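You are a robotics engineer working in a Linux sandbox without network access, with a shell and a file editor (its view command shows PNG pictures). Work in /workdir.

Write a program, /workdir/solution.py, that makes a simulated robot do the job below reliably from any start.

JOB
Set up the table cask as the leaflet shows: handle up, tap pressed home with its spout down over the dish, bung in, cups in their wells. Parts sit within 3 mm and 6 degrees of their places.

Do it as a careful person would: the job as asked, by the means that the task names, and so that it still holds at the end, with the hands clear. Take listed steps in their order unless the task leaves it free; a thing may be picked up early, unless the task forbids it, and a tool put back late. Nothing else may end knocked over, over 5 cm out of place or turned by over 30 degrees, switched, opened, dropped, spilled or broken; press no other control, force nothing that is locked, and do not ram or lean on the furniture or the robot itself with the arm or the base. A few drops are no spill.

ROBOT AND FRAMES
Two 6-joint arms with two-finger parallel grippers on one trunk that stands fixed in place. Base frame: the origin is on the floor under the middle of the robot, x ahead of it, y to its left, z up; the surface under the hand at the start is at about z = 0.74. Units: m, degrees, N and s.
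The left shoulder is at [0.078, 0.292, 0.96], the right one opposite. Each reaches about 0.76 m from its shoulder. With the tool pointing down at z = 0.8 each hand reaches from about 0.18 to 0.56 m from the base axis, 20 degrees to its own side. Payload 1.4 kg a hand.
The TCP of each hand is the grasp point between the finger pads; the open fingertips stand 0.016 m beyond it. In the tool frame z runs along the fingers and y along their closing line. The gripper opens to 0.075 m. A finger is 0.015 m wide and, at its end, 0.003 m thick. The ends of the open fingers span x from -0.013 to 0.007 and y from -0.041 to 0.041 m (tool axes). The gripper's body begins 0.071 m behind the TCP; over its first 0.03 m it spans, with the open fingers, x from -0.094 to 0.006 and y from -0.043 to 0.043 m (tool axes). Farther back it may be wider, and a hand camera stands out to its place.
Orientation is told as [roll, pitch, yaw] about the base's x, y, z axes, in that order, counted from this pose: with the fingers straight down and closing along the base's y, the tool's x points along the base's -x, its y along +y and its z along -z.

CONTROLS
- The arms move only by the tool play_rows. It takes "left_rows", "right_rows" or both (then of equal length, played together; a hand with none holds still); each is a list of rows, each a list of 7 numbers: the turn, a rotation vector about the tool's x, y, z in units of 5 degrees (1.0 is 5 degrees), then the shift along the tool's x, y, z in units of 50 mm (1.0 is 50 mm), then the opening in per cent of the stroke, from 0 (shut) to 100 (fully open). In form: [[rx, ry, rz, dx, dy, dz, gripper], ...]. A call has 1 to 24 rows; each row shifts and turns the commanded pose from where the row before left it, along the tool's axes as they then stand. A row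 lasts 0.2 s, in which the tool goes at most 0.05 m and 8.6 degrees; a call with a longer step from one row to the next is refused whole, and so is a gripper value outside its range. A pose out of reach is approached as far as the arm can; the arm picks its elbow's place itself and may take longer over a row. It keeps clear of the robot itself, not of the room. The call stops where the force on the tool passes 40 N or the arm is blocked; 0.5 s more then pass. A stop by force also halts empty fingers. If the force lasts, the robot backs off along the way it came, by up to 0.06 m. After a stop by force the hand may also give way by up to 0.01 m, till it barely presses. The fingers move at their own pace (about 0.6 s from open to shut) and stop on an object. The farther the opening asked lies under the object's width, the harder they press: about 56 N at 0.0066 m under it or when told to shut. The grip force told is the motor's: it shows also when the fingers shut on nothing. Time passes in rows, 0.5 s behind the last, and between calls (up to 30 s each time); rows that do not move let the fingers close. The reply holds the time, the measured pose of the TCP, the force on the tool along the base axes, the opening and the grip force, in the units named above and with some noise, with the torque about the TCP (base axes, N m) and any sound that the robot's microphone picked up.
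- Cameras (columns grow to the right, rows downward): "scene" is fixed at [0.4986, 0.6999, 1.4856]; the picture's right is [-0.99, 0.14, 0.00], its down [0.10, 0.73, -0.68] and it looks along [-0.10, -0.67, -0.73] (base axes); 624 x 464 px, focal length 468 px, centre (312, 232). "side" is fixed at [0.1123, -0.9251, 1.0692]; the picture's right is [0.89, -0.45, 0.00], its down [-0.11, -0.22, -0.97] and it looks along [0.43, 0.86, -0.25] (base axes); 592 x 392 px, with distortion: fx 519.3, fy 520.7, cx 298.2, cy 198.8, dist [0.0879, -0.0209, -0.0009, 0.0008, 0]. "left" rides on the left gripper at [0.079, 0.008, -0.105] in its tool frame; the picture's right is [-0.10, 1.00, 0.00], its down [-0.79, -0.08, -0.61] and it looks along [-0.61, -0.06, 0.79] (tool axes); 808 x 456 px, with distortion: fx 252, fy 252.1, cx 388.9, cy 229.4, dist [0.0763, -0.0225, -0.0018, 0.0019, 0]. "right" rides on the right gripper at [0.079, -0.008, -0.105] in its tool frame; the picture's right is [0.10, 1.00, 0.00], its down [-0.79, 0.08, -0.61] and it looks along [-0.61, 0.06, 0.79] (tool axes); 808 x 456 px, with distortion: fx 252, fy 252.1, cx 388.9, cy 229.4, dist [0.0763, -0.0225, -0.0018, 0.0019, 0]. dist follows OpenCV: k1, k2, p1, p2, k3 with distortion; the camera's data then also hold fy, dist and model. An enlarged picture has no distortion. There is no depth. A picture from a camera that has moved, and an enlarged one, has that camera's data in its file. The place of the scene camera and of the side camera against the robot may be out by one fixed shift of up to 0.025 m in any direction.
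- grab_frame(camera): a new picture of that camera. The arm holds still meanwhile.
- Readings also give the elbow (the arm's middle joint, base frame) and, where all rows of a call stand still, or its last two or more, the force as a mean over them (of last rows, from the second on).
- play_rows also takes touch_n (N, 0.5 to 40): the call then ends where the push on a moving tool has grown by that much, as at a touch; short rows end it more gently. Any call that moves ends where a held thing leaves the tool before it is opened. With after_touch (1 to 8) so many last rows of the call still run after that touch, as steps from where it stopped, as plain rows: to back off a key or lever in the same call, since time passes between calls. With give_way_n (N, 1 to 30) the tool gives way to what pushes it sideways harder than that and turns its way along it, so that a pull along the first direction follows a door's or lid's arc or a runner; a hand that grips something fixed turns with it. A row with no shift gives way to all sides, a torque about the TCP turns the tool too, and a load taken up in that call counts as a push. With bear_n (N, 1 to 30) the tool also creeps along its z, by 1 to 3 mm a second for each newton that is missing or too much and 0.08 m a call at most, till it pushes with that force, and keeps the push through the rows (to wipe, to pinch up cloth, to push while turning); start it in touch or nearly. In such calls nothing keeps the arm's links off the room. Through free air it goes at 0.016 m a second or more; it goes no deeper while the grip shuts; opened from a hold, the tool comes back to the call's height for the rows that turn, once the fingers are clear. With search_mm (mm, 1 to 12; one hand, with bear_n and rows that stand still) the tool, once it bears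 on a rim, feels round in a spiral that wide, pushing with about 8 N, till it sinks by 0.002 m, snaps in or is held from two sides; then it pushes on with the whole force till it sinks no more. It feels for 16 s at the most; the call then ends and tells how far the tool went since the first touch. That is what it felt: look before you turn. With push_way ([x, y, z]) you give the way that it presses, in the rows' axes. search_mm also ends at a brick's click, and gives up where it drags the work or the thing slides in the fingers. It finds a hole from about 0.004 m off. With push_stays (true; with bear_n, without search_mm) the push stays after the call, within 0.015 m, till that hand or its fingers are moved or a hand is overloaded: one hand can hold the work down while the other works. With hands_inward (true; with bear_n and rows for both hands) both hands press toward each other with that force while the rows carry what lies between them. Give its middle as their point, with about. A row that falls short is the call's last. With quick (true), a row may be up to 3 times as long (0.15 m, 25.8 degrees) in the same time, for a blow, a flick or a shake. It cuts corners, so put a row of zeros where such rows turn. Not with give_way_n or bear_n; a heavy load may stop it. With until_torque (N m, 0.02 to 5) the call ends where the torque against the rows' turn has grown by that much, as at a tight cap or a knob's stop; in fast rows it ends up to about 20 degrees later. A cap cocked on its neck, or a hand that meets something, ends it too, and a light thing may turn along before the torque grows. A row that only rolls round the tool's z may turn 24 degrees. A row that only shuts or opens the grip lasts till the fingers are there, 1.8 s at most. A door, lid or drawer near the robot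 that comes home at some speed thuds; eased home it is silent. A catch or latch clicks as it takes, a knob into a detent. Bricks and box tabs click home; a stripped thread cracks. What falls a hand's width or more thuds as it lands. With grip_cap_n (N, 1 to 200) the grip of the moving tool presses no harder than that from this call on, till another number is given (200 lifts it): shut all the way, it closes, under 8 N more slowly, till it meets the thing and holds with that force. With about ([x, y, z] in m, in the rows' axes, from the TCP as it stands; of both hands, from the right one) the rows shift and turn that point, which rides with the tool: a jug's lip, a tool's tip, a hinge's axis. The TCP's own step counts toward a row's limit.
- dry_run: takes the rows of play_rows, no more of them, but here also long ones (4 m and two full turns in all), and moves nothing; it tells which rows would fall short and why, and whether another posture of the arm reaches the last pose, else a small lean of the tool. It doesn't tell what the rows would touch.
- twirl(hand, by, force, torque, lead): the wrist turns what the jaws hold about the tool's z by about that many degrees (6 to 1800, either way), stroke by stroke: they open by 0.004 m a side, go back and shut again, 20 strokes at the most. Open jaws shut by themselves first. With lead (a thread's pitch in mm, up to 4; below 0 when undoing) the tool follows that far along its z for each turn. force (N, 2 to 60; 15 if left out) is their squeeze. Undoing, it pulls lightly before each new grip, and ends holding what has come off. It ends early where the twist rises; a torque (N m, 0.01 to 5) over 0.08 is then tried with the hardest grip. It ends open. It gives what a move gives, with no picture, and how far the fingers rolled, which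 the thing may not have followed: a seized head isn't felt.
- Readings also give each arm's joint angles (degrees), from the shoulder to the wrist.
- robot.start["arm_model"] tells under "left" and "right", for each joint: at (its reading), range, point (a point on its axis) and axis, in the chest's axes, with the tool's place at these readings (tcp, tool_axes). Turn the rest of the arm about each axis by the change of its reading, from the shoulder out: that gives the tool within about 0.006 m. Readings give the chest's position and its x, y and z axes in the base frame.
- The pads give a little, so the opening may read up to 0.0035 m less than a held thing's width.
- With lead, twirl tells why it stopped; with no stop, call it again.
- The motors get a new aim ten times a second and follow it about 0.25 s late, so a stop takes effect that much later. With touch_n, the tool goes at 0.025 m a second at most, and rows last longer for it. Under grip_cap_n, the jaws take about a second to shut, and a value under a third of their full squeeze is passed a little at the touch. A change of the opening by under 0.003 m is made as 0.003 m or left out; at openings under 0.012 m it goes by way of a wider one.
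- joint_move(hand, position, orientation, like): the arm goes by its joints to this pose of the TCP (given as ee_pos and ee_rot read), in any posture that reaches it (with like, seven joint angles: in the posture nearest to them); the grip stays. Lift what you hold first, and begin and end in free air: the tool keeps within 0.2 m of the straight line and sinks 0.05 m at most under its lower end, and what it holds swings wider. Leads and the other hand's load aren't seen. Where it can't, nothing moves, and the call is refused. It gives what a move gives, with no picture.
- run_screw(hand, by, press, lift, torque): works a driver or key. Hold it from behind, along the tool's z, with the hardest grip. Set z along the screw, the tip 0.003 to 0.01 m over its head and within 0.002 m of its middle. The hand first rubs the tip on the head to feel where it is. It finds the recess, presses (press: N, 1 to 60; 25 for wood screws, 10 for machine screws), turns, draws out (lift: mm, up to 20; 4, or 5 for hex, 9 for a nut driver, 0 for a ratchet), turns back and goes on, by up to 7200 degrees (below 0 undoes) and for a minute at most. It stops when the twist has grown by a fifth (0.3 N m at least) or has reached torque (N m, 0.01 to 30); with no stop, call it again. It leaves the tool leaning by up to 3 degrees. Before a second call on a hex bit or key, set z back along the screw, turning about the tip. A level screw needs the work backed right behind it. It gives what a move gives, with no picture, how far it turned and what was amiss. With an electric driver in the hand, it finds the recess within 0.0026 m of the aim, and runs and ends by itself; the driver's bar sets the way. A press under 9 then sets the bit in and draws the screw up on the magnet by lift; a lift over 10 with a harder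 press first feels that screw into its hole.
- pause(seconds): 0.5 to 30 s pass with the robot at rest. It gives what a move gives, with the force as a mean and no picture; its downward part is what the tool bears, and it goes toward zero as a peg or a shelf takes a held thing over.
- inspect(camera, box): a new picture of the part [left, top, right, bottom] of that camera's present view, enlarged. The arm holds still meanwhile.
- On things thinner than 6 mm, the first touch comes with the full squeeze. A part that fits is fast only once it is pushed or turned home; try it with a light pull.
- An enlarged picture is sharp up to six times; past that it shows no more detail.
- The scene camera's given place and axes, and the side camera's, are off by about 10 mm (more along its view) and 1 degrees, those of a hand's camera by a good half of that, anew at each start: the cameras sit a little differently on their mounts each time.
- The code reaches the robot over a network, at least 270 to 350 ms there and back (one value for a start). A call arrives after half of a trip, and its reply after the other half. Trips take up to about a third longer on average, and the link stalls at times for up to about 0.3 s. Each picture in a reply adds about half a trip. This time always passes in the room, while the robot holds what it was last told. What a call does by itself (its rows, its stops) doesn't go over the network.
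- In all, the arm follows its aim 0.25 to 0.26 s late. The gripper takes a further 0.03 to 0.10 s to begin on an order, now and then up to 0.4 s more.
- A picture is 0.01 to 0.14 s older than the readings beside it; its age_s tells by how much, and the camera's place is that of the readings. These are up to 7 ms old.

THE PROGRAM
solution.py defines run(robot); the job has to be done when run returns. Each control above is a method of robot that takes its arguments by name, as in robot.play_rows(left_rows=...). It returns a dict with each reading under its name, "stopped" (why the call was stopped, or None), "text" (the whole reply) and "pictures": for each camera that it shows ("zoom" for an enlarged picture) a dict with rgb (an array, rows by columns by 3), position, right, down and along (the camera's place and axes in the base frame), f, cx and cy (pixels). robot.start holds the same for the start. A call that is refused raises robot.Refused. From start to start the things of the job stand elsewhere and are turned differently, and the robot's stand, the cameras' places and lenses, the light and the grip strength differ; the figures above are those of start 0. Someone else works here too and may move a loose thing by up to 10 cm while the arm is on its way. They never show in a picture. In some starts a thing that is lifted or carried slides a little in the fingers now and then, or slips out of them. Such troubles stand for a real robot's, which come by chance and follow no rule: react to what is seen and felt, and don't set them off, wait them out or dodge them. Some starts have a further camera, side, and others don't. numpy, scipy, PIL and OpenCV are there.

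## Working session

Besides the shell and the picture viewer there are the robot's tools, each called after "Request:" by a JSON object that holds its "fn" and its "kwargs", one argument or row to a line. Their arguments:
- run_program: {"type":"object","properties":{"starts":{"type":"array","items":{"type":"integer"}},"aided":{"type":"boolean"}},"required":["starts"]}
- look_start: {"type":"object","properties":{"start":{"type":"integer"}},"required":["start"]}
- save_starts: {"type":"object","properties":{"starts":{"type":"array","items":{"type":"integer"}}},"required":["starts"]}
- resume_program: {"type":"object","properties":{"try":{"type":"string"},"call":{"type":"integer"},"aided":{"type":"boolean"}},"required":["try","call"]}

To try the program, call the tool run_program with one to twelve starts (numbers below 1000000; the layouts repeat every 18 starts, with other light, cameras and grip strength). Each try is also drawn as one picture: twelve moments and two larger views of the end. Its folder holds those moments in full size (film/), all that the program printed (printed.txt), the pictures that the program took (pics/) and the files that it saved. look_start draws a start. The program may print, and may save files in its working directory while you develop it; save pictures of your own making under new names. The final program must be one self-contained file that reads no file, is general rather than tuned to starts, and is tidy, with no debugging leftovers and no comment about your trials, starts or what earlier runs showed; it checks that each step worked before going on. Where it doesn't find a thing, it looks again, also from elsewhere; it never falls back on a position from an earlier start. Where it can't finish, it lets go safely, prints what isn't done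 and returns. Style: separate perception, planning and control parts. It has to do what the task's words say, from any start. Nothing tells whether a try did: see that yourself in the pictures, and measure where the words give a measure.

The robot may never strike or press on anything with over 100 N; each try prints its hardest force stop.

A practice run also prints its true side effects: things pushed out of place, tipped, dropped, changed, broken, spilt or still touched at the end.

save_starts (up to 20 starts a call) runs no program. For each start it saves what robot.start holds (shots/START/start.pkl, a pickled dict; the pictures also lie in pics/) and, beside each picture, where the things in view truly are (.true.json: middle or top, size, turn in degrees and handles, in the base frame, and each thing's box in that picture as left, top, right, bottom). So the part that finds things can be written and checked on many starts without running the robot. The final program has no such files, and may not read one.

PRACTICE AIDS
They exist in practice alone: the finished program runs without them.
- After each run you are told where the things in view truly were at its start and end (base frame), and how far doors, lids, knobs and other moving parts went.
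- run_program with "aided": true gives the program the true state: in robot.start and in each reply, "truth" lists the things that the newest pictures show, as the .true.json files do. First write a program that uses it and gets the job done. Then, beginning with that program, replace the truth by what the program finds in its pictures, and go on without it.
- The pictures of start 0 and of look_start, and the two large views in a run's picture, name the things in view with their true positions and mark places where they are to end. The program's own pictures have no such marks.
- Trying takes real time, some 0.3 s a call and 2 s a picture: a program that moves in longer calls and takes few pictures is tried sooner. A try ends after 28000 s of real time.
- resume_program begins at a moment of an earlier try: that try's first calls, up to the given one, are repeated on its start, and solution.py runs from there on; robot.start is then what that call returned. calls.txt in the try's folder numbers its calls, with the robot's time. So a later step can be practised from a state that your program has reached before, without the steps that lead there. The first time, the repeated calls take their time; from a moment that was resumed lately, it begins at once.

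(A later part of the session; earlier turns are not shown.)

```bash
cd /workdir && python3 -c "
import json,glob,pickle
import numpy as np
for s in range(18):
    th={}
    d=pickle.load(open(f'shots/{s}/start.pkl','rb'))
    print('---',s,list(d['pictures']),d['left_ee_pos'],d['right_ee_pos'],d['chest position'])
    for c,p in d['pictures'].items():
        print('   cam',c,np.round(p['position'],3),np.round(p['along'],2),p['f'],p['rgb'].shape,p.get('dist'))
    t=json.load(open(f'shots/{s}/pics/000_scene.true.json'))
    for x in t['things']:
        print('  ',x['name'],x['centre'],x['size'],x['yaw'],x['tilt'],x['foot_top_z'], {k:v for k,v in x.items() if k not in ('name','centre','size','yaw','tilt','foot_top_z','box')} or '')
" > /tmp/all.txt; head -c 29000 /tmp/all.txt
```

```text
--- 0 ['scene', 'right', 'left', 'side'] [0.2859, 0.1721, 1.013] [0.2687, -0.4561, 1.0024] [0.0002, -0.0001, 0.96]
   cam scene [0.499 0.7   1.486] [-0.1  -0.67 -0.73] 468.5 (464, 624, 3) None
   cam right [ 0.191 -0.462  1.108] [ 0.6   0.05 -0.8 ] 252.0 (456, 808, 3) [ 0.0763 -0.0225 -0.0018  0.0019  0.    ]
   cam left [0.206 0.181 1.118] [ 0.61 -0.07 -0.79] 252.0 (456, 808, 3) [ 0.0763 -0.0225 -0.0018  0.0019  0.    ]
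   cam side [ 0.112 -0.925  1.069] [ 0.43  0.86 -0.25] 519.3 (392, 592, 3) [ 0.0879 -0.0209 -0.0009  0.0008  0.    ]
   cask plinth [0.5, -0.04, 0.752] [0.26, 0.22, 0.024] -90.0 0 [0.74, 0.764] 
   cask saddle [0.578, 0.169, 0.789] [0.108, 0.012, 0.084] -83.0 0 [0.747, 0.831] 
   cask saddle [0.637, 0.176, 0.789] [0.108, 0.012, 0.084] -83.0 0 [0.747, 0.831] 
   table cask [0.612, -0.276, 0.816] [0.104, 0.142, 0.152] -94.0 0 [0.74, 0.892] 
   wooden bung [0.541, 0.124, 0.754] [0.022, 0.022, 0.029] -147.0 180 [0.74, 0.769] 
   drip dish [0.556, 0.39, 0.751] [0.048, 0.048, 0.022] -104.0 0 [0.74, 0.762] 
   tasting cup [0.327, 0.01, 0.763] [0.044, 0.042, 0.046] -10.0 0 [0.74, 0.786] 
   tasting cup [0.373, -0.283, 0.763] [0.044, 0.042, 0.046] -23.0 0 [0.74, 0.786] 
   tasting cup [0.472, -0.268, 0.763] [0.044, 0.042, 0.046] 157.0 0 [0.74, 0.786] 
   tasting cup [0.532, -0.481, 0.763] [0.044, 0.042, 0.046] 13.0 0 [0.74, 0.786] 
   brass tap [0.333, 0.154, 0.749] [0.024, 0.047, 0.051] 134.0 90 [0.732, 0.765] 
   tap block [0.474, 0.193, 0.75] [0.12, 0.06, 0.02] -105.0 0 [0.74, 0.76] 
   saddle rack [0.608, 0.173, 0.748] [0.12, 0.11, 0.017] -83.0 0 [0.74, 0.757] 
--- 1 ['scene', 'right', 'left', 'side'] [0.254, 0.4762, 1.0197] [0.2726, -0.4516, 0.9589] [-0.0002, 0.0, 0.96]
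   cam scene [0.224 0.154 1.813] [ 0.19 -0.09 -0.98] 526.2 (464, 624, 3) None
   cam right [ 0.195 -0.459  1.064] [ 0.6   0.05 -0.8 ] 252.0 (456, 808, 3) [ 0.0763 -0.0225 -0.0018  0.0019  0.    ]
   cam left [0.175 0.482 1.126] [ 0.6  -0.05 -0.8 ] 252.0 (456, 808, 3) [ 0.0763 -0.0225 -0.0018  0.0019  0.    ]
   cam side [ 0.206 -0.87   1.059] [ 0.32  0.92 -0.23] 519.3 (392, 592, 3) [ 0.0879 -0.0209 -0.0009  0.0008  0.    ]
   cask plinth [0.506, 0.059, 0.752] [0.26, 0.22, 0.024] -88.0 0 [0.74, 0.764] 
   cask saddle [0.555, 0.277, 0.789] [0.108, 0.012, 0.084] -93.0 0 [0.747, 0.831] 
   cask saddle [0.615, 0.274, 0.789] [0.108, 0.012, 0.084] -93.0 0 [0.747, 0.831] 
   table cask [0.371, -0.192, 0.816] [0.104, 0.142, 0.152] -93.0 0 [0.74, 0.892] 
   wooden bung [0.657, 0.1, 0.754] [0.022, 0.022, 0.029] 144.0 0 [0.74, 0.769] 
   drip dish [0.718, 0.419, 0.751] [0.048, 0.048, 0.022] 99.0 0 [0.74, 0.762] 
   tasting cup [0.492, -0.292, 0.763] [0.044, 0.042, 0.046] -71.0 0 [0.74, 0.786] 
   tasting cup [0.584, -0.369, 0.763] [0.044, 0.042, 0.046] -28.0 0 [0.74, 0.786] 
   tasting cup [0.528, -0.212, 0.763] [0.044, 0.042, 0.046] 127.0 0 [0.74, 0.786] 
   tasting cup [0.627, -0.152, 0.763] [0.044, 0.042, 0.046] -132.0 0 [0.74, 0.786] 
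   brass tap [0.323, 0.215, 0.749] [0.024, 0.047, 0.051] -69.0 90 [0.732, 0.765] 
   tap block [0.45, 0.28, 0.75] [0.12, 0.06, 0.02] -90.0 0 [0.74, 0.76] 
--- 2 ['scene', 'right', 'left', 'side'] [0.2942, 0.1577, 0.997] [0.2671, -0.4528, 0.9577] [0.0002, -0.0002, 0.9599]
   cam scene [ 0.866 -0.722  1.206] [-0.55  0.72 -0.43] 533.7 (464, 624, 3) None
   cam right [ 0.191 -0.46   1.064] [ 0.59  0.06 -0.8 ] 252.0 (456, 808, 3) [ 0.0763 -0.0225 -0.0018  0.0019  0.    ]
   cam left [0.214 0.166 1.102] [ 0.61 -0.07 -0.79] 252.0 (456, 808, 3) [ 0.0763 -0.0225 -0.0018  0.0019  0.    ]
   cam side [0.209 0.855 1.207] [ 0.27 -0.87 -0.42] 483.4 (392, 592, 3) [ 0.0879 -0.0209 -0.0009  0.0008  0.    ]
   cask plinth [0.475, -0.004, 0.752] [0.26, 0.22, 0.024] -89.0 0 [0.74, 0.764] 
   cask saddle [0.613, 0.218, 0.789] [0.108, 0.012, 0.084] -91.0 0 [0.747, 0.831] 
   cask saddle [0.672, 0.216, 0.789] [0.108, 0.012, 0.084] -91.0 0 [0.747, 0.831] 
   table cask [0.576, -0.275, 0.816] [0.104, 0.142, 0.152] 95.0 0 [0.74, 0.892] 
   wooden bung [0.53, 0.199, 0.754] [0.022, 0.022, 0.029] -88.0 0 [0.74, 0.769] 
   drip dish [0.591, 0.381, 0.751] [0.048, 0.048, 0.022] -110.0 0 [0.74, 0.762] 
   tasting cup [0.31, -0.344, 0.763] [0.044, 0.042, 0.046] 157.0 0 [0.74, 0.786] 
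   tasting cup [0.569, -0.394, 0.763] [0.044, 0.042, 0.046] -133.0 0 [0.74, 0.786] 
   tasting cup [0.396, -0.329, 0.763] [0.044, 0.042, 0.046] -109.0 0 [0.74, 0.786] 
   tasting cup [0.414, -0.24, 0.763] [0.044, 0.042, 0.046] -106.0 0 [0.74, 0.786] 
   brass tap [0.483, 0.415, 0.749] [0.024, 0.047, 0.051] 22.0 90 [0.732, 0.765] 
   tap block [0.45, 0.23, 0.75] [0.12, 0.06, 0.02] -90.0 0 [0.74, 0.76] 
   saddle rack [0.643, 0.217, 0.748] [0.12, 0.11, 0.017] -91.0 0 [0.74, 0.757] 
--- 3 ['scene', 'right', 'left', 'side'] [0.2764, 0.1856, 1.0141] [0.2777, -0.4436, 0.9611] [0.0001, -0.0001, 0.9599]
   cam scene [1.081 0.237 1.504] [-0.67 -0.3  -0.68] 495.5 (464, 624, 3) None
   cam right [ 0.2   -0.45   1.067] [ 0.6   0.05 -0.8 ] 252.0 (456, 808, 3) [ 0.0763 -0.0225 -0.0018  0.0019  0.    ]
   cam left [0.198 0.195 1.119] [ 0.61 -0.07 -0.79] 252.0 (456, 808, 3) [ 0.0763 -0.0225 -0.0018  0.0019  0.    ]
   cam side [0.02  0.812 1.183] [ 0.4  -0.84 -0.37] 507.3 (392, 592, 3) [ 0.0879 -0.0209 -0.0009  0.0008  0.    ]
   cask plinth [0.556, -0.056, 0.752] [0.26, 0.22, 0.024] -87.0 0 [0.74, 0.764] 
   cask saddle [0.528, 0.23, 0.789] [0.108, 0.012, 0.084] -83.0 0 [0.747, 0.831] 
   cask saddle [0.588, 0.238, 0.789] [0.108, 0.012, 0.084] -83.0 0 [0.747, 0.831] 
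   table cask [0.513, -0.279, 0.816] [0.104, 0.142, 0.152] -89.0 0 [0.74, 0.892] 
   wooden bung [0.403, 0.31, 0.754] [0.022, 0.022, 0.029] -130.0 0 [0.74, 0.769] 
   drip dish [0.308, 0.125, 0.751] [0.048, 0.048, 0.022] -149.0 0 [0.74, 0.762] 
   tasting cup [0.306, -0.052, 0.763] [0.044, 0.042, 0.046] -44.0 0 [0.74, 0.786] 
   tasting cup [0.391, -0.094, 0.763] [0.044, 0.042, 0.046] 152.0 0 [0.74, 0.786] 
   tasting cup [0.619, -0.455, 0.763] [0.044, 0.042, 0.046] -151.0 0 [0.74, 0.786] 
   tasting cup [0.342, -0.36, 0.763] [0.044, 0.042, 0.046] -163.0 0 [0.74, 0.786] 
   brass tap [0.464, 0.417, 0.749] [0.024, 0.047, 0.051] 33.0 90 [0.732, 0.765] 
   tap block [0.45, 0.18, 0.75] [0.12, 0.06, 0.02] -90.0 0 [0.74, 0.76] 
   saddle rack [0.558, 0.234, 0.748] [0.12, 0.11, 0.017] -83.0 0 [0.74, 0.757] 
--- 4 ['scene', 'right', 'left', 'side'] [0.2789, 0.5696, 0.9612] [0.2894, -0.423, 0.9604] [-0.0003, 0.0001, 0.9601]
   cam scene [0.897 0.831 1.184] [-0.56 -0.71 -0.42] 547.2 (464, 624, 3) None
   cam right [ 0.212 -0.431  1.066] [ 0.6   0.05 -0.8 ] 252.0 (456, 808, 3) [ 0.0763 -0.0225 -0.0018  0.0019  0.    ]
   cam left [0.199 0.575 1.066] [ 0.61 -0.04 -0.79] 252.0 (456, 808, 3) [ 0.0763 -0.0225 -0.0018  0.0019  0.    ]
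   cam side [-0.094  0.783  1.139] [ 0.62 -0.72 -0.31] 519.3 (392, 592, 3) [ 0.0879 -0.0209 -0.0009  0.0008  0.    ]
   cask plinth [0.475, 0.111, 0.752] [0.26, 0.22, 0.024] -88.0 0 [0.74, 0.764] 
   cask saddle [0.546, 0.322, 0.789] [0.108, 0.012, 0.084] -88.0 0 [0.747, 0.831] 
   cask saddle [0.606, 0.324, 0.789] [0.108, 0.012, 0.084] -88.0 0 [0.747, 0.831] 
   table cask [0.487, -0.355, 0.816] [0.104, 0.142, 0.152] -170.0 0 [0.74, 0.892] 
   wooden bung [0.662, 0.451, 0.754] [0.022, 0.022, 0.029] 48.0 0 [0.74, 0.769] 
   drip dish [0.371, 0.382, 0.751] [0.048, 0.048, 0.022] -53.0 0 [0.74, 0.762] 
   tasting cup [0.53, -0.2, 0.763] [0.044, 0.042, 0.046] -94.0 0 [0.74, 0.786] 
   tasting cup [0.276, -0.125, 0.763] [0.044, 0.042, 0.046] -11.0 0 [0.74, 0.786] 
   tasting cup [0.438, -0.175, 0.763] [0.044, 0.042, 0.046] 110.0 0 [0.74, 0.786] 
   tasting cup [0.623, -0.1, 0.763] [0.044, 0.042, 0.046] 138.0 0 [0.74, 0.786] 
   brass tap [0.653, 0.116, 0.749] [0.024, 0.047, 0.051] -8.0 90 [0.732, 0.765] 
   tap block [0.45, 0.33, 0.75] [0.12, 0.06, 0.02] -90.0 0 [0.74, 0.76] 
   saddle rack [0.576, 0.323, 0.748] [0.12, 0.11, 0.017] -88.0 0 [0.74, 0.757] 
--- 5 ['scene', 'right', 'left', 'side'] [0.3065, 0.129, 0.9618] [0.2522, -0.4765, 1.0164] [0.0, -0.0001, 0.9601]
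   cam scene [ 0.178 -0.06   1.81 ] [ 0.23 -0.09 -0.97] 520.1 (464, 624, 3) None
   cam right [ 0.174 -0.483  1.121] [ 0.6   0.05 -0.8 ] 252.0 (456, 808, 3) [ 0.0763 -0.0225 -0.0018  0.0019  0.    ]
   cam left [0.227 0.139 1.067] [ 0.61 -0.08 -0.79] 252.0 (456, 808, 3) [ 0.0763 -0.0225 -0.0018  0.0019  0.    ]
   cam side [ 0.212 -1.031  1.093] [ 0.2   0.94 -0.29] 467.2 (392, 592, 3) [ 0.0879 -0.0209 -0.0009  0.0008  0.    ]
   cask plinth [0.524, -0.149, 0.752] [0.26, 0.22, 0.024] -95.0 0 [0.74, 0.764] 
   cask saddle [0.559, 0.093, 0.789] [0.108, 0.012, 0.084] -79.0 0 [0.747, 0.831] 
   cask saddle [0.618, 0.104, 0.789] [0.108, 0.012, 0.084] -79.0 0 [0.747, 0.831] 
   table cask [0.599, -0.372, 0.816] [0.104, 0.142, 0.152] -79.0 0 [0.74, 0.892] 
   wooden bung [0.546, 0.274, 0.754] [0.022, 0.022, 0.029] -76.0 0 [0.74, 0.769] 
   drip dish [0.414, 0.23, 0.751] [0.048, 0.048, 0.022] -144.0 0 [0.74, 0.762] 
   tasting cup [0.253, -0.24, 0.763] [0.044, 0.042, 0.046] 108.0 0 [0.74, 0.786] 
   tasting cup [0.723, -0.444, 0.763] [0.044, 0.042, 0.046] 83.0 0 [0.74, 0.786] 
   tasting cup [0.356, -0.174, 0.763] [0.044, 0.042, 0.046] -158.0 0 [0.74, 0.786] 
   tasting cup [0.366, -0.564, 0.763] [0.044, 0.042, 0.046] -83.0 0 [0.74, 0.786] 
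   brass tap [0.33, 0.136, 0.749] [0.024, 0.047, 0.051] 64.0 90 [0.732, 0.765] 
   tap block [0.45, 0.08, 0.75] [0.12, 0.06, 0.02] -90.0 0 [0.74, 0.76] 
   saddle rack [0.588, 0.098, 0.748] [0.12, 0.11, 0.017] -79.0 0 [0.74, 0.757] 
--- 6 ['scene', 'right', 'left', 'side'] [0.3391, 0.3385, 0.9613] [0.2704, 0.0056, 0.9624] [-0.0001, 0.0001, 0.9601]
   cam scene [0.923 0.809 1.832] [-0.32 -0.51 -0.8 ] 637.4 (464, 624, 3) None
   cam right [ 0.191 -0.003  1.067] [ 0.61  0.07 -0.79] 252.0 (456, 808, 3) [ 0.0763 -0.0225 -0.0018  0.0019  0.    ]
   cam left [0.26  0.347 1.066] [ 0.61 -0.07 -0.79] 252.0 (456, 808, 3) [ 0.0763 -0.0225 -0.0018  0.0019  0.    ]
   cam side [-0.063  1.179  1.408] [ 0.44 -0.78 -0.45] 519.3 (392, 592, 3) [ 0.0879 -0.0209 -0.0009  0.0008  0.    ]
   cask plinth [0.57, 0.164, 0.752] [0.26, 0.22, 0.024] -93.0 0 [0.74, 0.764] 
   cask saddle [0.595, 0.38, 0.789] [0.108, 0.012, 0.084] -90.0 0 [0.747, 0.831] 
   cask saddle [0.655, 0.38, 0.789] [0.108, 0.012, 0.084] -90.0 0 [0.747, 0.831] 
   table cask [0.635, -0.127, 0.816] [0.104, 0.142, 0.152] 85.0 0 [0.74, 0.892] 
   wooden bung [0.39, 0.339, 0.754] [0.022, 0.022, 0.029] -132.0 0 [0.74, 0.769] 
   drip dish [0.478, 0.545, 0.751] [0.048, 0.048, 0.022] -121.0 0 [0.74, 0.762] 
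   tasting cup [0.355, 0.169, 0.763] [0.044, 0.042, 0.046] -112.0 0 [0.74, 0.786] 
   tasting cup [0.558, -0.278, 0.763] [0.044, 0.042, 0.046] -3.0 0 [0.74, 0.786] 
   tasting cup [0.477, -0.135, 0.763] [0.044, 0.042, 0.046] -16.0 0 [0.74, 0.786] 
   tasting cup [0.298, -0.14, 0.763] [0.044, 0.042, 0.046] -113.0 0 [0.74, 0.786] 
   brass tap [0.417, 0.438, 0.749] [0.024, 0.047, 0.051] 170.0 90 [0.732, 0.765] 
   tap block [0.5, 0.38, 0.75] [0.12, 0.06, 0.02] -90.0 0 [0.74, 0.76] 
   saddle rack [0.625, 0.38, 0.748] [0.12, 0.11, 0.017] -90.0 0 [0.74, 0.757] 
--- 7 ['scene', 'right', 'left', 'side'] [0.3098, 0.2465, 0.9618] [0.2906, -0.4141, 0.9595] [-0.0001, 0.0001, 0.9599]
   cam scene [ 0.916 -0.707  1.217] [-0.55  0.74 -0.39] 529.2 (464, 624, 3) None
   cam right [ 0.213 -0.42   1.065] [ 0.6   0.05 -0.8 ] 252.0 (456, 808, 3) [ 0.0763 -0.0225 -0.0018  0.0019  0.    ]
   cam left [0.231 0.255 1.067] [ 0.61 -0.06 -0.79] 252.0 (456, 808, 3) [ 0.0763 -0.0225 -0.0018  0.0019  0.    ]
   cam side [-0.095  1.046  1.33 ] [ 0.49 -0.77 -0.41] 519.3 (392, 592, 3) [ 0.0879 -0.0209 -0.0009  0.0008  0.    ]
   cask plinth [0.477, 0.088, 0.752] [0.26, 0.22, 0.024] -177.0 0 [0.74, 0.764] 
   cask saddle [0.578, 0.303, 0.789] [0.108, 0.012, 0.084] -92.0 0 [0.747, 0.831] 
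   cask saddle [0.638, 0.301, 0.789] [0.108, 0.012, 0.084] -92.0 0 [0.747, 0.831] 
   table cask [0.624, -0.105, 0.816] [0.104, 0.142, 0.152] -90.0 0 [0.74, 0.892] 
   wooden bung [0.488, 0.452, 0.754] [0.022, 0.022, 0.029] 164.0 0 [0.74, 0.769] 
   drip dish [0.384, 0.403, 0.751] [0.048, 0.048, 0.022] -9.0 0 [0.74, 0.762] 
   tasting cup [0.507, -0.195, 0.763] [0.044, 0.042, 0.046] -7.0 0 [0.74, 0.786] 
   tasting cup [0.419, -0.106, 0.763] [0.044, 0.042, 0.046] 161.0 0 [0.74, 0.786] 
   tasting cup [0.658, -0.218, 0.763] [0.044, 0.042, 0.046] -63.0 0 [0.74, 0.786] 
   tasting cup [0.688, 0.006, 0.763] [0.044, 0.042, 0.046] 33.0 0 [0.74, 0.786] 
   brass tap [0.329, 0.277, 0.749] [0.024, 0.047, 0.051] 167.0 90 [0.732, 0.765] 
   tap block [0.5, 0.33, 0.75] [0.12, 0.06, 0.02] -90.0 0 [0.74, 0.76] 
   saddle rack [0.608, 0.302, 0.748] [0.12, 0.11, 0.017] -92.0 0 [0.74, 0.757] 
--- 8 ['scene', 'right', 'left', 'side'] [0.322, 0.0895, 0.9631] [0.238, -0.4915, 0.9876] [0.0001, -0.0001, 0.9599]
   cam scene [0.247 0.032 1.779] [ 0.16 -0.16 -0.97] 518.6 (464, 624, 3) None
   cam right [ 0.159 -0.498  1.092] [ 0.61  0.05 -0.79] 252.0 (456, 808, 3) [ 0.0763 -0.0225 -0.0018  0.0019  0.    ]
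   cam left [0.242 0.098 1.067] [ 0.62 -0.07 -0.78] 252.0 (456, 808, 3) [ 0.0763 -0.0225 -0.0018  0.0019  0.    ]
   cam side [ 0.235 -0.907  1.108] [ 0.24  0.93 -0.28] 519.3 (392, 592, 3) [ 0.0879 -0.0209 -0.0009  0.0008  0.    ]
   cask plinth [0.479, -0.049, 0.752] [0.26, 0.22, 0.024] -88.0 0 [0.74, 0.764] 
   cask saddle [0.532, 0.185, 0.789] [0.108, 0.012, 0.084] -89.0 0 [0.747, 0.831] 
   cask saddle [0.592, 0.186, 0.789] [0.108, 0.012, 0.084] -89.0 0 [0.747, 0.831] 
   table cask [0.596, -0.266, 0.816] [0.104, 0.142, 0.152] -100.0 0 [0.74, 0.892] 
   wooden bung [0.385, 0.118, 0.754] [0.022, 0.022, 0.029] -160.0 0 [0.74, 0.769] 
   drip dish [0.376, 0.321, 0.751] [0.048, 0.048, 0.022] -23.0 0 [0.74, 0.762] 
   tasting cup [0.398, -0.375, 0.763] [0.044, 0.042, 0.046] 139.0 0 [0.74, 0.786] 
   tasting cup [0.658, -0.394, 0.763] [0.044, 0.042, 0.046] 53.0 0 [0.74, 0.786] 
   tasting cup [0.483, -0.379, 0.763] [0.044, 0.042, 0.046] -13.0 0 [0.74, 0.786] 
   tasting cup [0.478, -0.229, 0.763] [0.044, 0.042, 0.046] 176.0 0 [0.74, 0.786] 
   brass tap [0.662, 0.023, 0.749] [0.024, 0.047, 0.051] -90.0 90 [0.732, 0.765] 
   tap block [0.45, 0.18, 0.75] [0.12, 0.06, 0.02] -90.0 0 [0.74, 0.76] 
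   saddle rack [0.562, 0.186, 0.748] [0.12, 0.11, 0.017] -89.0 0 [0.74, 0.757] 
--- 9 ['scene', 'right', 'left', 'side'] [0.252, 0.472, 0.9592] [0.2705, -0.452, 0.9593] [0.0002, 0.0, 0.9601]
   cam scene [ 0.242 -0.071  1.81 ] [ 0.17  0.12 -0.98] 429.6 (464, 624, 3) None
   cam right [ 0.194 -0.458  1.065] [ 0.59  0.05 -0.8 ] 252.0 (456, 808, 3) [ 0.0763 -0.0225 -0.0018  0.0019  0.    ]
   cam left [0.174 0.479 1.065] [ 0.6  -0.05 -0.8 ] 252.0 (456, 808, 3) [ 0.0763 -0.0225 -0.0018  0.0019  0.    ]
   cam side [0.212 1.244 1.116] [ 0.23 -0.95 -0.21] 519.3 (392, 592, 3) [ 0.0879 -0.0209 -0.0009  0.0008  0.    ]
   cask plinth [0.5, 0.06, 0.752] [0.26, 0.22, 0.024] -90.0 0 [0.74, 0.764] 
   cask saddle [0.547, 0.296, 0.789] [0.108, 0.012, 0.084] -91.0 0 [0.747, 0.831] 
   cask saddle [0.607, 0.296, 0.789] [0.108, 0.012, 0.084] -91.0 0 [0.747, 0.831] 
   table cask [0.599, -0.197, 0.816] [0.104, 0.142, 0.152] -107.0 0 [0.74, 0.892] 
   wooden bung [0.307, 0.221, 0.754] [0.022, 0.022, 0.029] -87.0 0 [0.74, 0.769] 
   drip dish [0.517, 0.45, 0.751] [0.048, 0.048, 0.022] 42.0 0 [0.74, 0.762] 
   tasting cup [0.576, -0.32, 0.763] [0.044, 0.042, 0.046] -95.0 0 [0.74, 0.786] 
   tasting cup [0.363, -0.176, 0.763] [0.044, 0.042, 0.046] 69.0 0 [0.74, 0.786] 
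   tasting cup [0.47, -0.232, 0.763] [0.044, 0.042, 0.046] -17.0 0 [0.74, 0.786] 
   tasting cup [0.652, -0.046, 0.763] [0.044, 0.042, 0.046] 74.0 0 [0.74, 0.786] 
   brass tap [0.315, 0.094, 0.749] [0.024, 0.047, 0.051] -45.0 90 [0.732, 0.765] 
   tap block [0.45, 0.28, 0.75] [0.12, 0.06, 0.02] -90.0 0 [0.74, 0.76] 
   saddle rack [0.577, 0.296, 0.748] [0.12, 0.11, 0.017] -91.0 0 [0.74, 0.757] 
--- 10 ['scene', 'right', 'left', 'side'] [0.2325, 0.6047, 0.9603] [0.2693, -0.0239, 0.964] [-0.0002, 0.0001, 0.9601]
   cam scene [1.009 0.528 1.429] [-0.61 -0.44 -0.65] 565.4 (464, 624, 3) None
   cam right [ 0.19  -0.034  1.068] [ 0.6   0.08 -0.79] 252.0 (456, 808, 3) [ 0.0763 -0.0225 -0.0018  0.0019  0.    ]
   cam left [0.153 0.61  1.065] [ 0.61 -0.04 -0.79] 252.0 (456, 808, 3) [ 0.0763 -0.0225 -0.0018  0.0019  0.    ]
   cam side [ 0.037 -0.659  1.143] [ 0.42  0.85 -0.33] 519.3 (392, 592, 3) [ 0.0879 -0.0209 -0.0009  0.0008  0.    ]
   cask plinth [0.528, 0.112, 0.752] [0.26, 0.22, 0.024] -175.0 0 [0.74, 0.764] 
   cask saddle [0.535, 0.316, 0.789] [0.108, 0.012, 0.084] -83.0 0 [0.747, 0.831] 
   cask saddle [0.594, 0.323, 0.789] [0.108, 0.012, 0.084] -83.0 0 [0.747, 0.831] 
   table cask [0.535, -0.13, 0.816] [0.104, 0.142, 0.152] -83.0 0 [0.74, 0.892] 
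   wooden bung [0.656, 0.334, 0.754] [0.022, 0.022, 0.029] -107.0 0 [0.74, 0.769] 
   drip dish [0.338, 0.429, 0.751] [0.048, 0.048, 0.022] -129.0 0 [0.74, 0.762] 
   tasting cup [0.366, -0.213, 0.763] [0.044, 0.042, 0.046] -81.0 0 [0.74, 0.786] 
   tasting cup [0.331, -0.112, 0.763] [0.044, 0.042, 0.046] 93.0 0 [0.74, 0.786] 
   tasting cup [0.327, 0.158, 0.763] [0.044, 0.042, 0.046] 165.0 0 [0.74, 0.786] 
   tasting cup [0.513, -0.297, 0.763] [0.044, 0.042, 0.046] 107.0 0 [0.74, 0.786] 
   brass tap [0.497, 0.472, 0.749] [0.024, 0.047, 0.051] -124.0 90 [0.732, 0.765] 
   tap block [0.45, 0.33, 0.75] [0.12, 0.06, 0.02] -90.0 0 [0.74, 0.76] 
--- 11 ['scene', 'right', 'left', 'side'] [0.3139, 0.3572, 0.9609] [0.3092, -0.3704, 0.9593] [-0.0, 0.0, 0.96]
   cam scene [ 0.218 -0.01   1.832] [ 0.22  0.05 -0.97] 577.1 (464, 624, 3) None
   cam right [ 0.233 -0.377  1.066] [ 0.59  0.06 -0.8 ] 252.0 (456, 808, 3) [ 0.0763 -0.0225 -0.0018  0.0019  0.    ]
   cam left [0.235 0.367 1.066] [ 0.61 -0.08 -0.79] 252.0 (456, 808, 3) [ 0.0763 -0.0225 -0.0018  0.0019  0.    ]
   cam side [0.153 1.341 1.164] [ 0.25 -0.93 -0.26] 519.3 (392, 592, 3) [ 0.0879 -0.0209 -0.0009  0.0008  0.    ]
   cask plinth [0.451, 0.183, 0.752] [0.26, 0.22, 0.024] -180.0 0 [0.74, 0.764] 
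   cask saddle [0.534, 0.401, 0.789] [0.108, 0.012, 0.084] -85.0 0 [0.747, 0.831] 
   cask saddle [0.593, 0.406, 0.789] [0.108, 0.012, 0.084] -85.0 0 [0.747, 0.831] 
   table cask [0.577, -0.051, 0.816] [0.104, 0.142, 0.152] -94.0 0 [0.74, 0.892] 
   wooden bung [0.354, 0.506, 0.754] [0.022, 0.022, 0.029] -81.0 0 [0.74, 0.769] 
   drip dish [0.571, 0.549, 0.751] [0.048, 0.048, 0.022] -71.0 0 [0.74, 0.762] 
   tasting cup [0.54, -0.195, 0.763] [0.044, 0.042, 0.046] 50.0 0 [0.74, 0.786] 
   tasting cup [0.437, -0.083, 0.763] [0.044, 0.042, 0.046] 89.0 0 [0.74, 0.786] 
   tasting cup [0.42, -0.182, 0.763] [0.044, 0.042, 0.046] 22.0 0 [0.74, 0.786] 
   tasting cup [0.318, -0.098, 0.763] [0.044, 0.042, 0.046] 92.0 0 [0.74, 0.786] 
   brass tap [0.313, 0.437, 0.749] [0.024, 0.047, 0.051] 139.0 90 [0.732, 0.765] 
   tap block [0.45, 0.38, 0.75] [0.12, 0.06, 0.02] -90.0 0 [0.74, 0.76] 
   saddle rack [0.564, 0.404, 0.748] [0.12, 0.11, 0.017] -85.0 0 [0.74, 0.757] 
--- 12 ['scene', 'right', 'left', 'side'] [0.2185, 0.5106, 1.0171] [0.2955, -0.4087, 0.9578] [0.0001, 0.0001, 0.9601]
   cam scene [0.863 1.28  1.15 ] [-0.39 -0.89 -0.25] 637.4 (464, 624, 3) None
   cam right [ 0.218 -0.416  1.064] [ 0.6   0.05 -0.8 ] 252.0 (456, 808, 3) [ 0.0763 -0.0225 -0.0018  0.0019  0.    ]
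   cam left [0.139 0.517 1.123] [ 0.6  -0.05 -0.8 ] 252.0 (456, 808, 3) [ 0.0763 -0.0225 -0.0018  0.0019  0.    ]
   cam side [-0.132  1.267  1.15 ] [ 0.45 -0.86 -0.23] 519.3 (392, 592, 3) [ 0.0879 -0.0209 -0.0009  0.0008  0.    ]
   cask plinth [0.517, 0.091, 0.752] [0.26, 0.22, 0.024] -97.0 0 [0.74, 0.764] 
   cask saddle [0.551, 0.355, 0.789] [0.108, 0.012, 0.084] -112.0 0 [0.747, 0.831] 
   cask saddle [0.607, 0.333, 0.789] [0.108, 0.012, 0.084] -112.0 0 [0.747, 0.831] 
   table cask [0.459, -0.173, 0.816] [0.104, 0.142, 0.152] 6.0 0 [0.74, 0.892] 
   wooden bung [0.284, 0.245, 0.754] [0.022, 0.022, 0.029] 22.0 0 [0.74, 0.769] 
   drip dish [0.615, 0.504, 0.751] [0.048, 0.048, 0.022] -64.0 0 [0.74, 0.762] 
   tasting cup [0.345, -0.115, 0.763] [0.044, 0.042, 0.046] -47.0 0 [0.74, 0.786] 
   tasting cup [0.357, -0.241, 0.763] [0.044, 0.042, 0.046] -95.0 0 [0.74, 0.786] 
   tasting cup [0.628, -0.283, 0.763] [0.044, 0.042, 0.046] 40.0 0 [0.74, 0.786] 
   tasting cup [0.508, -0.32, 0.763] [0.044, 0.042, 0.046] -77.0 0 [0.74, 0.786] 
   brass tap [0.452, 0.467, 0.749] [0.024, 0.047, 0.051] -112.0 90 [0.732, 0.765] 
   tap block [0.45, 0.33, 0.75] [0.12, 0.06, 0.02] -90.0 0 [0.74, 0.76] 
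--- 13 ['scene', 'right', 'left', 'side'] [0.3236, 0.0897, 0.962] [0.2474, -0.4821, 0.9596] [-0.0, 0.0, 0.96]
   cam scene [ 1.13  -0.29   1.414] [-0.75  0.24 -0.62] 518.5 (464, 624, 3) None
   cam right [ 0.17  -0.49   1.065] [ 0.6   0.06 -0.8 ] 252.0 (456, 808, 3) [ 0.0763 -0.0225 -0.0018  0.0019  0.    ]
   cam left [0.243 0.097 1.066] [ 0.61 -0.06 -0.79] 252.0 (456, 808, 3) [ 0.0763 -0.0225 -0.0018  0.0019  0.    ]
   cam side [0.054 0.773 1.191] [ 0.5  -0.78 -0.37] 519.3 (392, 592, 3) [ 0.0879 -0.0209 -0.0009  0.0008  0.    ]
   cask plinth [0.503, 0.014, 0.752] [0.26, 0.22, 0.024] -94.0 0 [0.74, 0.764] 
   cask saddle [0.545, 0.23, 0.789] [0.108, 0.012, 0.084] -90.0 0 [0.747, 0.831] 
   cask saddle [0.605, 0.23, 0.789] [0.108, 0.012, 0.084] -90.0 0 [0.747, 0.831] 
   table cask [0.486, -0.217, 0.816] [0.104, 0.142, 0.152] 95.0 0 [0.74, 0.892] 
   wooden bung [0.301, 0.183, 0.754] [0.022, 0.022, 0.029] -6.0 0 [0.74, 0.769] 
   drip dish [0.532, 0.389, 0.751] [0.048, 0.048, 0.022] -158.0 0 [0.74, 0.762] 
   tasting cup [0.358, -0.349, 0.763] [0.044, 0.042, 0.046] -92.0 0 [0.74, 0.786] 
   tasting cup [0.452, -0.359, 0.763] [0.044, 0.042, 0.046] 91.0 0 [0.74, 0.786] 
   tasting cup [0.517, -0.383, 0.763] [0.044, 0.042, 0.046] 2.0 0 [0.74, 0.786] 
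   tasting cup [0.312, -0.133, 0.763] [0.044, 0.042, 0.046] -166.0 0 [0.74, 0.786] 
   brass tap [0.302, -0.005, 0.749] [0.024, 0.047, 0.051] -85.0 90 [0.732, 0.765] 
   tap block [0.45, 0.23, 0.75] [0.12, 0.06, 0.02] -90.0 0 [0.74, 0.76] 
   saddle rack [0.575, 0.23, 0.748] [0.12, 0.11, 0.017] -90.0 0 [0.74, 0.757] 
--- 14 ['scene', 'right', 'left', 'side'] [0.2628, 0.4634, 0.9595] [0.3448, -0.189, 0.9625] [0.0, -0.0001, 0.9601]
   cam scene [0.778 0.649 1.454] [-0.35 -0.66 -0.66] 534.8 (464, 624, 3) None
   cam right [ 0.266 -0.199  1.067] [ 0.61  0.07 -0.79] 252.0 (456, 808, 3) [ 0.0763 -0.0225 -0.0018  0.0019  0.    ]
   cam left [0.184 0.47  1.065] [ 0.6  -0.05 -0.8 ] 252.0 (456, 808, 3) [ 0.0763 -0.0225 -0.0018  0.0019  0.    ]
   cam side [-0.02  -1.128  1.244] [ 0.35  0.88 -0.31] 519.3 (392, 592, 3) [ 0.0879 -0.0209 -0.0009  0.0008  0.    ]
   cask plinth [0.541, 0.08, 0.752] [0.26, 0.22, 0.024] -1.0 0 [0.74, 0.764] 
   cask saddle [0.529, 0.318, 0.789] [0.108, 0.012, 0.084] -96.0 0 [0.747, 0.831] 
   cask saddle [0.589, 0.312, 0.789] [0.108, 0.012, 0.084] -96.0 0 [0.747, 0.831] 
   table cask [0.598, -0.143, 0.816] [0.104, 0.142, 0.152] 92.0 0 [0.74, 0.892] 
   wooden bung [0.341, -0.05, 0.754] [0.022, 0.022, 0.029] -31.0 0 [0.74, 0.769] 
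   drip dish [0.327, 0.216, 0.751] [0.048, 0.048, 0.022] -77.0 0 [0.74, 0.762] 
   tasting cup [0.511, -0.274, 0.763] [0.044, 0.042, 0.046] -146.0 0 [0.74, 0.786] 
   tasting cup [0.605, -0.376, 0.763] [0.044, 0.042, 0.046] 151.0 0 [0.74, 0.786] 
   tasting cup [0.287, -0.251, 0.763] [0.044, 0.042, 0.046] 136.0 0 [0.74, 0.786] 
   tasting cup [0.354, -0.109, 0.763] [0.044, 0.042, 0.046] 88.0 0 [0.74, 0.786] 
   brass tap [0.288, 0.1, 0.749] [0.024, 0.047, 0.051] 176.0 90 [0.732, 0.765] 
   tap block [0.45, 0.28, 0.75] [0.12, 0.06, 0.02] -90.0 0 [0.74, 0.76] 
   saddle rack [0.559, 0.315, 0.748] [0.12, 0.11, 0.017] -96.0 0 [0.74, 0.757] 
--- 15 ['scene', 'right', 'left', 'side'] [0.2943, 0.1538, 0.963] [0.2643, -0.4583, 0.9596] [0.0001, 0.0, 0.9599]
   cam scene [0.659 0.44  1.636] [-0.19 -0.47 -0.86] 412.7 (464, 624, 3) None
   cam right [ 0.187 -0.465  1.066] [ 0.59  0.05 -0.8 ] 252.0 (456, 808, 3) [ 0.0763 -0.0225 -0.0018  0.0019  0.    ]
   cam left [0.217 0.161 1.069] [ 0.6  -0.05 -0.8 ] 252.0 (456, 808, 3) [ 0.0763 -0.0225 -0.0018  0.0019  0.    ]
   cam side [-0.015  0.695  1.143] [ 0.53 -0.78 -0.34] 519.3 (392, 592, 3) [ 0.0879 -0.0209 -0.0009  0.0008  0.    ]
   cask plinth [0.424, -0.024, 0.752] [0.26, 0.22, 0.024] 179.0 0 [0.74, 0.764] 
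   cask saddle [0.527, 0.167, 0.789] [0.108, 0.012, 0.084] -88.0 0 [0.747, 0.831] 
   cask saddle [0.587, 0.169, 0.789] [0.108, 0.012, 0.084] -88.0 0 [0.747, 0.831] 
   table cask [0.594, -0.286, 0.816] [0.104, 0.142, 0.152] -137.0 0 [0.74, 0.892] 
   wooden bung [0.523, 0.392, 0.754] [0.022, 0.022, 0.029] 88.0 0 [0.74, 0.769] 
   drip dish [0.496, 0.325, 0.751] [0.048, 0.048, 0.022] 76.0 0 [0.74, 0.762] 
   tasting cup [0.439, -0.217, 0.763] [0.044, 0.042, 0.046] -120.0 0 [0.74, 0.786] 
   tasting cup [0.622, 0.01, 0.763] [0.044, 0.042, 0.046] -162.0 0 [0.74, 0.786] 
   tasting cup [0.439, -0.411, 0.763] [0.044, 0.042, 0.046] 11.0 0 [0.74, 0.786] 
   tasting cup [0.579, -0.428, 0.763] [0.044, 0.042, 0.046] 151.0 0 [0.74, 0.786] 
   brass tap [0.368, 0.19, 0.749] [0.024, 0.047, 0.051] 44.0 90 [0.732, 0.765] 
   tap block [0.45, 0.18, 0.75] [0.12, 0.06, 0.02] -90.0 0 [0.74, 0.76] 
   saddle rack [0.557, 0.168, 0.748] [0.12, 0.11, 0.017] -88.0 0 [0.74, 0.757] 
--- 16 ['scene', 'right', 'left', 'side'] [0.3019, 0.2966, 1.0034] [0.3035, -0.3884, 0.9585] [0.0, 0.0001, 0.9602]
   cam scene [0.272 0.305 1.796] [ 0.21 -0.23 -0.95] 463.9 (464, 624, 3) None
   cam right [ 0.226 -0.395  1.064] [ 0.59  0.05 -0.8 ] 252.0 (456, 808, 3) [ 0.0763 -0.0225 -0.0018  0.0019  0.    ]
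   cam left [0.223 0.304 1.108] [ 0.61 -0.06 -0.79] 252.0 (456, 808, 3) [ 0.0763 -0.0225 -0.0018  0.0019  0.    ]
   cam side [0.164 1.285 1.217] [ 0.24 -0.92 -0.31] 519.3 (392, 592, 3) [ 0.0879 -0.0209 -0.0009  0.0008  0.    ]
   cask plinth [0.451, 0.114, 0.752] [0.26, 0.22, 0.024] -94.0 0 [0.74, 0.764] 
   cask saddle [0.58, 0.358, 0.789] [0.108, 0.012, 0.084] -97.0 0 [0.747, 0.831] 
   cask saddle [0.64, 0.35, 0.789] [0.108, 0.012, 0.084] -97.0 0 [0.747, 0.831] 
   table cask [0.614, -0.116, 0.816] [0.104, 0.142, 0.152] -106.0 0 [0.74, 0.892] 
   wooden bung [0.399, 0.423, 0.754] [0.022, 0.022, 0.029] 104.0 0 [0.74, 0.769] 
   drip dish [0.577, 0.495, 0.751] [0.048, 0.048, 0.022] -78.0 0 [0.74, 0.762] 
   tasting cup [0.567, -0.302, 0.763] [0.044, 0.042, 0.046] -164.0 0 [0.74, 0.786] 
   tasting cup [0.316, -0.094, 0.763] [0.044, 0.042, 0.046] 142.0 0 [0.74, 0.786] 
   tasting cup [0.415, -0.077, 0.763] [0.044, 0.042, 0.046] -15.0 0 [0.74, 0.786] 
   tasting cup [0.441, -0.254, 0.763] [0.044, 0.042, 0.046] -29.0 0 [0.74, 0.786] 
   brass tap [0.443, 0.535, 0.749] [0.024, 0.047, 0.051] 98.0 90 [0.732, 0.765] 
   tap block [0.45, 0.33, 0.75] [0.12, 0.06, 0.02] -90.0 0 [0.74, 0.76] 
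   saddle rack [0.61, 0.354, 0.748] [0.12, 0.11, 0.017] -97.0 0 [0.74, 0.757] 
--- 17 ['scene', 'right', 'left', 'side'] [0.2234, 0.5069, 1.0087] [0.2917, -0.4131, 0.9602] [0.0, 0.0001, 0.96]
   cam scene [ 0.36  -0.018  1.851] [-0.02  0.13 -0.99] 370.0 (464, 624, 3) None
   cam right [ 0.214 -0.42   1.066] [ 0.6   0.05 -0.8 ] 252.0 (456, 808, 3) [ 0.0763 -0.0225 -0.0018  0.0019  0.    ]
   cam left [0.145 0.514 1.114] [ 0.61 -0.05 -0.79] 252.0 (456, 808, 3) [ 0.0763 -0.0225 -0.0018  0.0019  0.    ]
   cam side [0.13  1.252 1.21 ] [ 0.29 -0.91 -0.29] 519.3 (392, 592, 3) [ 0.0879 -0.0209 -0.0009  0.0008  0.    ]
   cask plinth [0.477, 0.048, 0.752] [0.26, 0.22, 0.024] -7.0 0 [0.74, 0.764] 
   cask saddle [0.541, 0.27, 0.789] [0.108, 0.012, 0.084] -95.0 0 [0.747, 0.831] 
   cask saddle [0.6, 0.265, 0.789] [0.108, 0.012, 0.084] -95.0 0 [0.747, 0.831] 
   table cask [0.59, -0.159, 0.816] [0.104, 0.142, 0.152] -90.0 0 [0.74, 0.892] 
   wooden bung [0.364, 0.386, 0.754] [0.022, 0.022, 0.029] 30.0 0 [0.74, 0.769] 
   drip dish [0.5, 0.39, 0.751] [0.048, 0.048, 0.022] -6.0 0 [0.74, 0.762] 
   tasting cup [0.471, -0.173, 0.763] [0.044, 0.042, 0.046] 122.0 0 [0.74, 0.786] 
   tasting cup [0.479, -0.372, 0.763] [0.044, 0.042, 0.046] -163.0 0 [0.74, 0.786] 
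   tasting cup [0.478, -0.25, 0.763] [0.044, 0.042, 0.046] 104.0 0 [0.74, 0.786] 
   tasting cup [0.24, -0.126, 0.763] [0.044, 0.042, 0.046] -100.0 0 [0.74, 0.786] 
   brass tap [0.593, 0.453, 0.749] [0.024, 0.047, 0.051] -150.0 90 [0.732, 0.765] 
   tap block [0.45, 0.28, 0.75] [0.12, 0.06, 0.02] -90.0 0 [0.74, 0.76] 
```

```bash
cd /workdir && python3 -c "
from PIL import Image
import numpy as np
for k in range(3):
    W=Image.new('RGB',(3*660,2*500))
    for i in range(6):
        im=Image.open(f'shots/{k*6+i}/pics/000_scene.png')
        W.paste(im,((i%3)*660,(i//3)*500))
    W.save(f'/tmp/m{k}.png')
"
```

```text
(no output)
```

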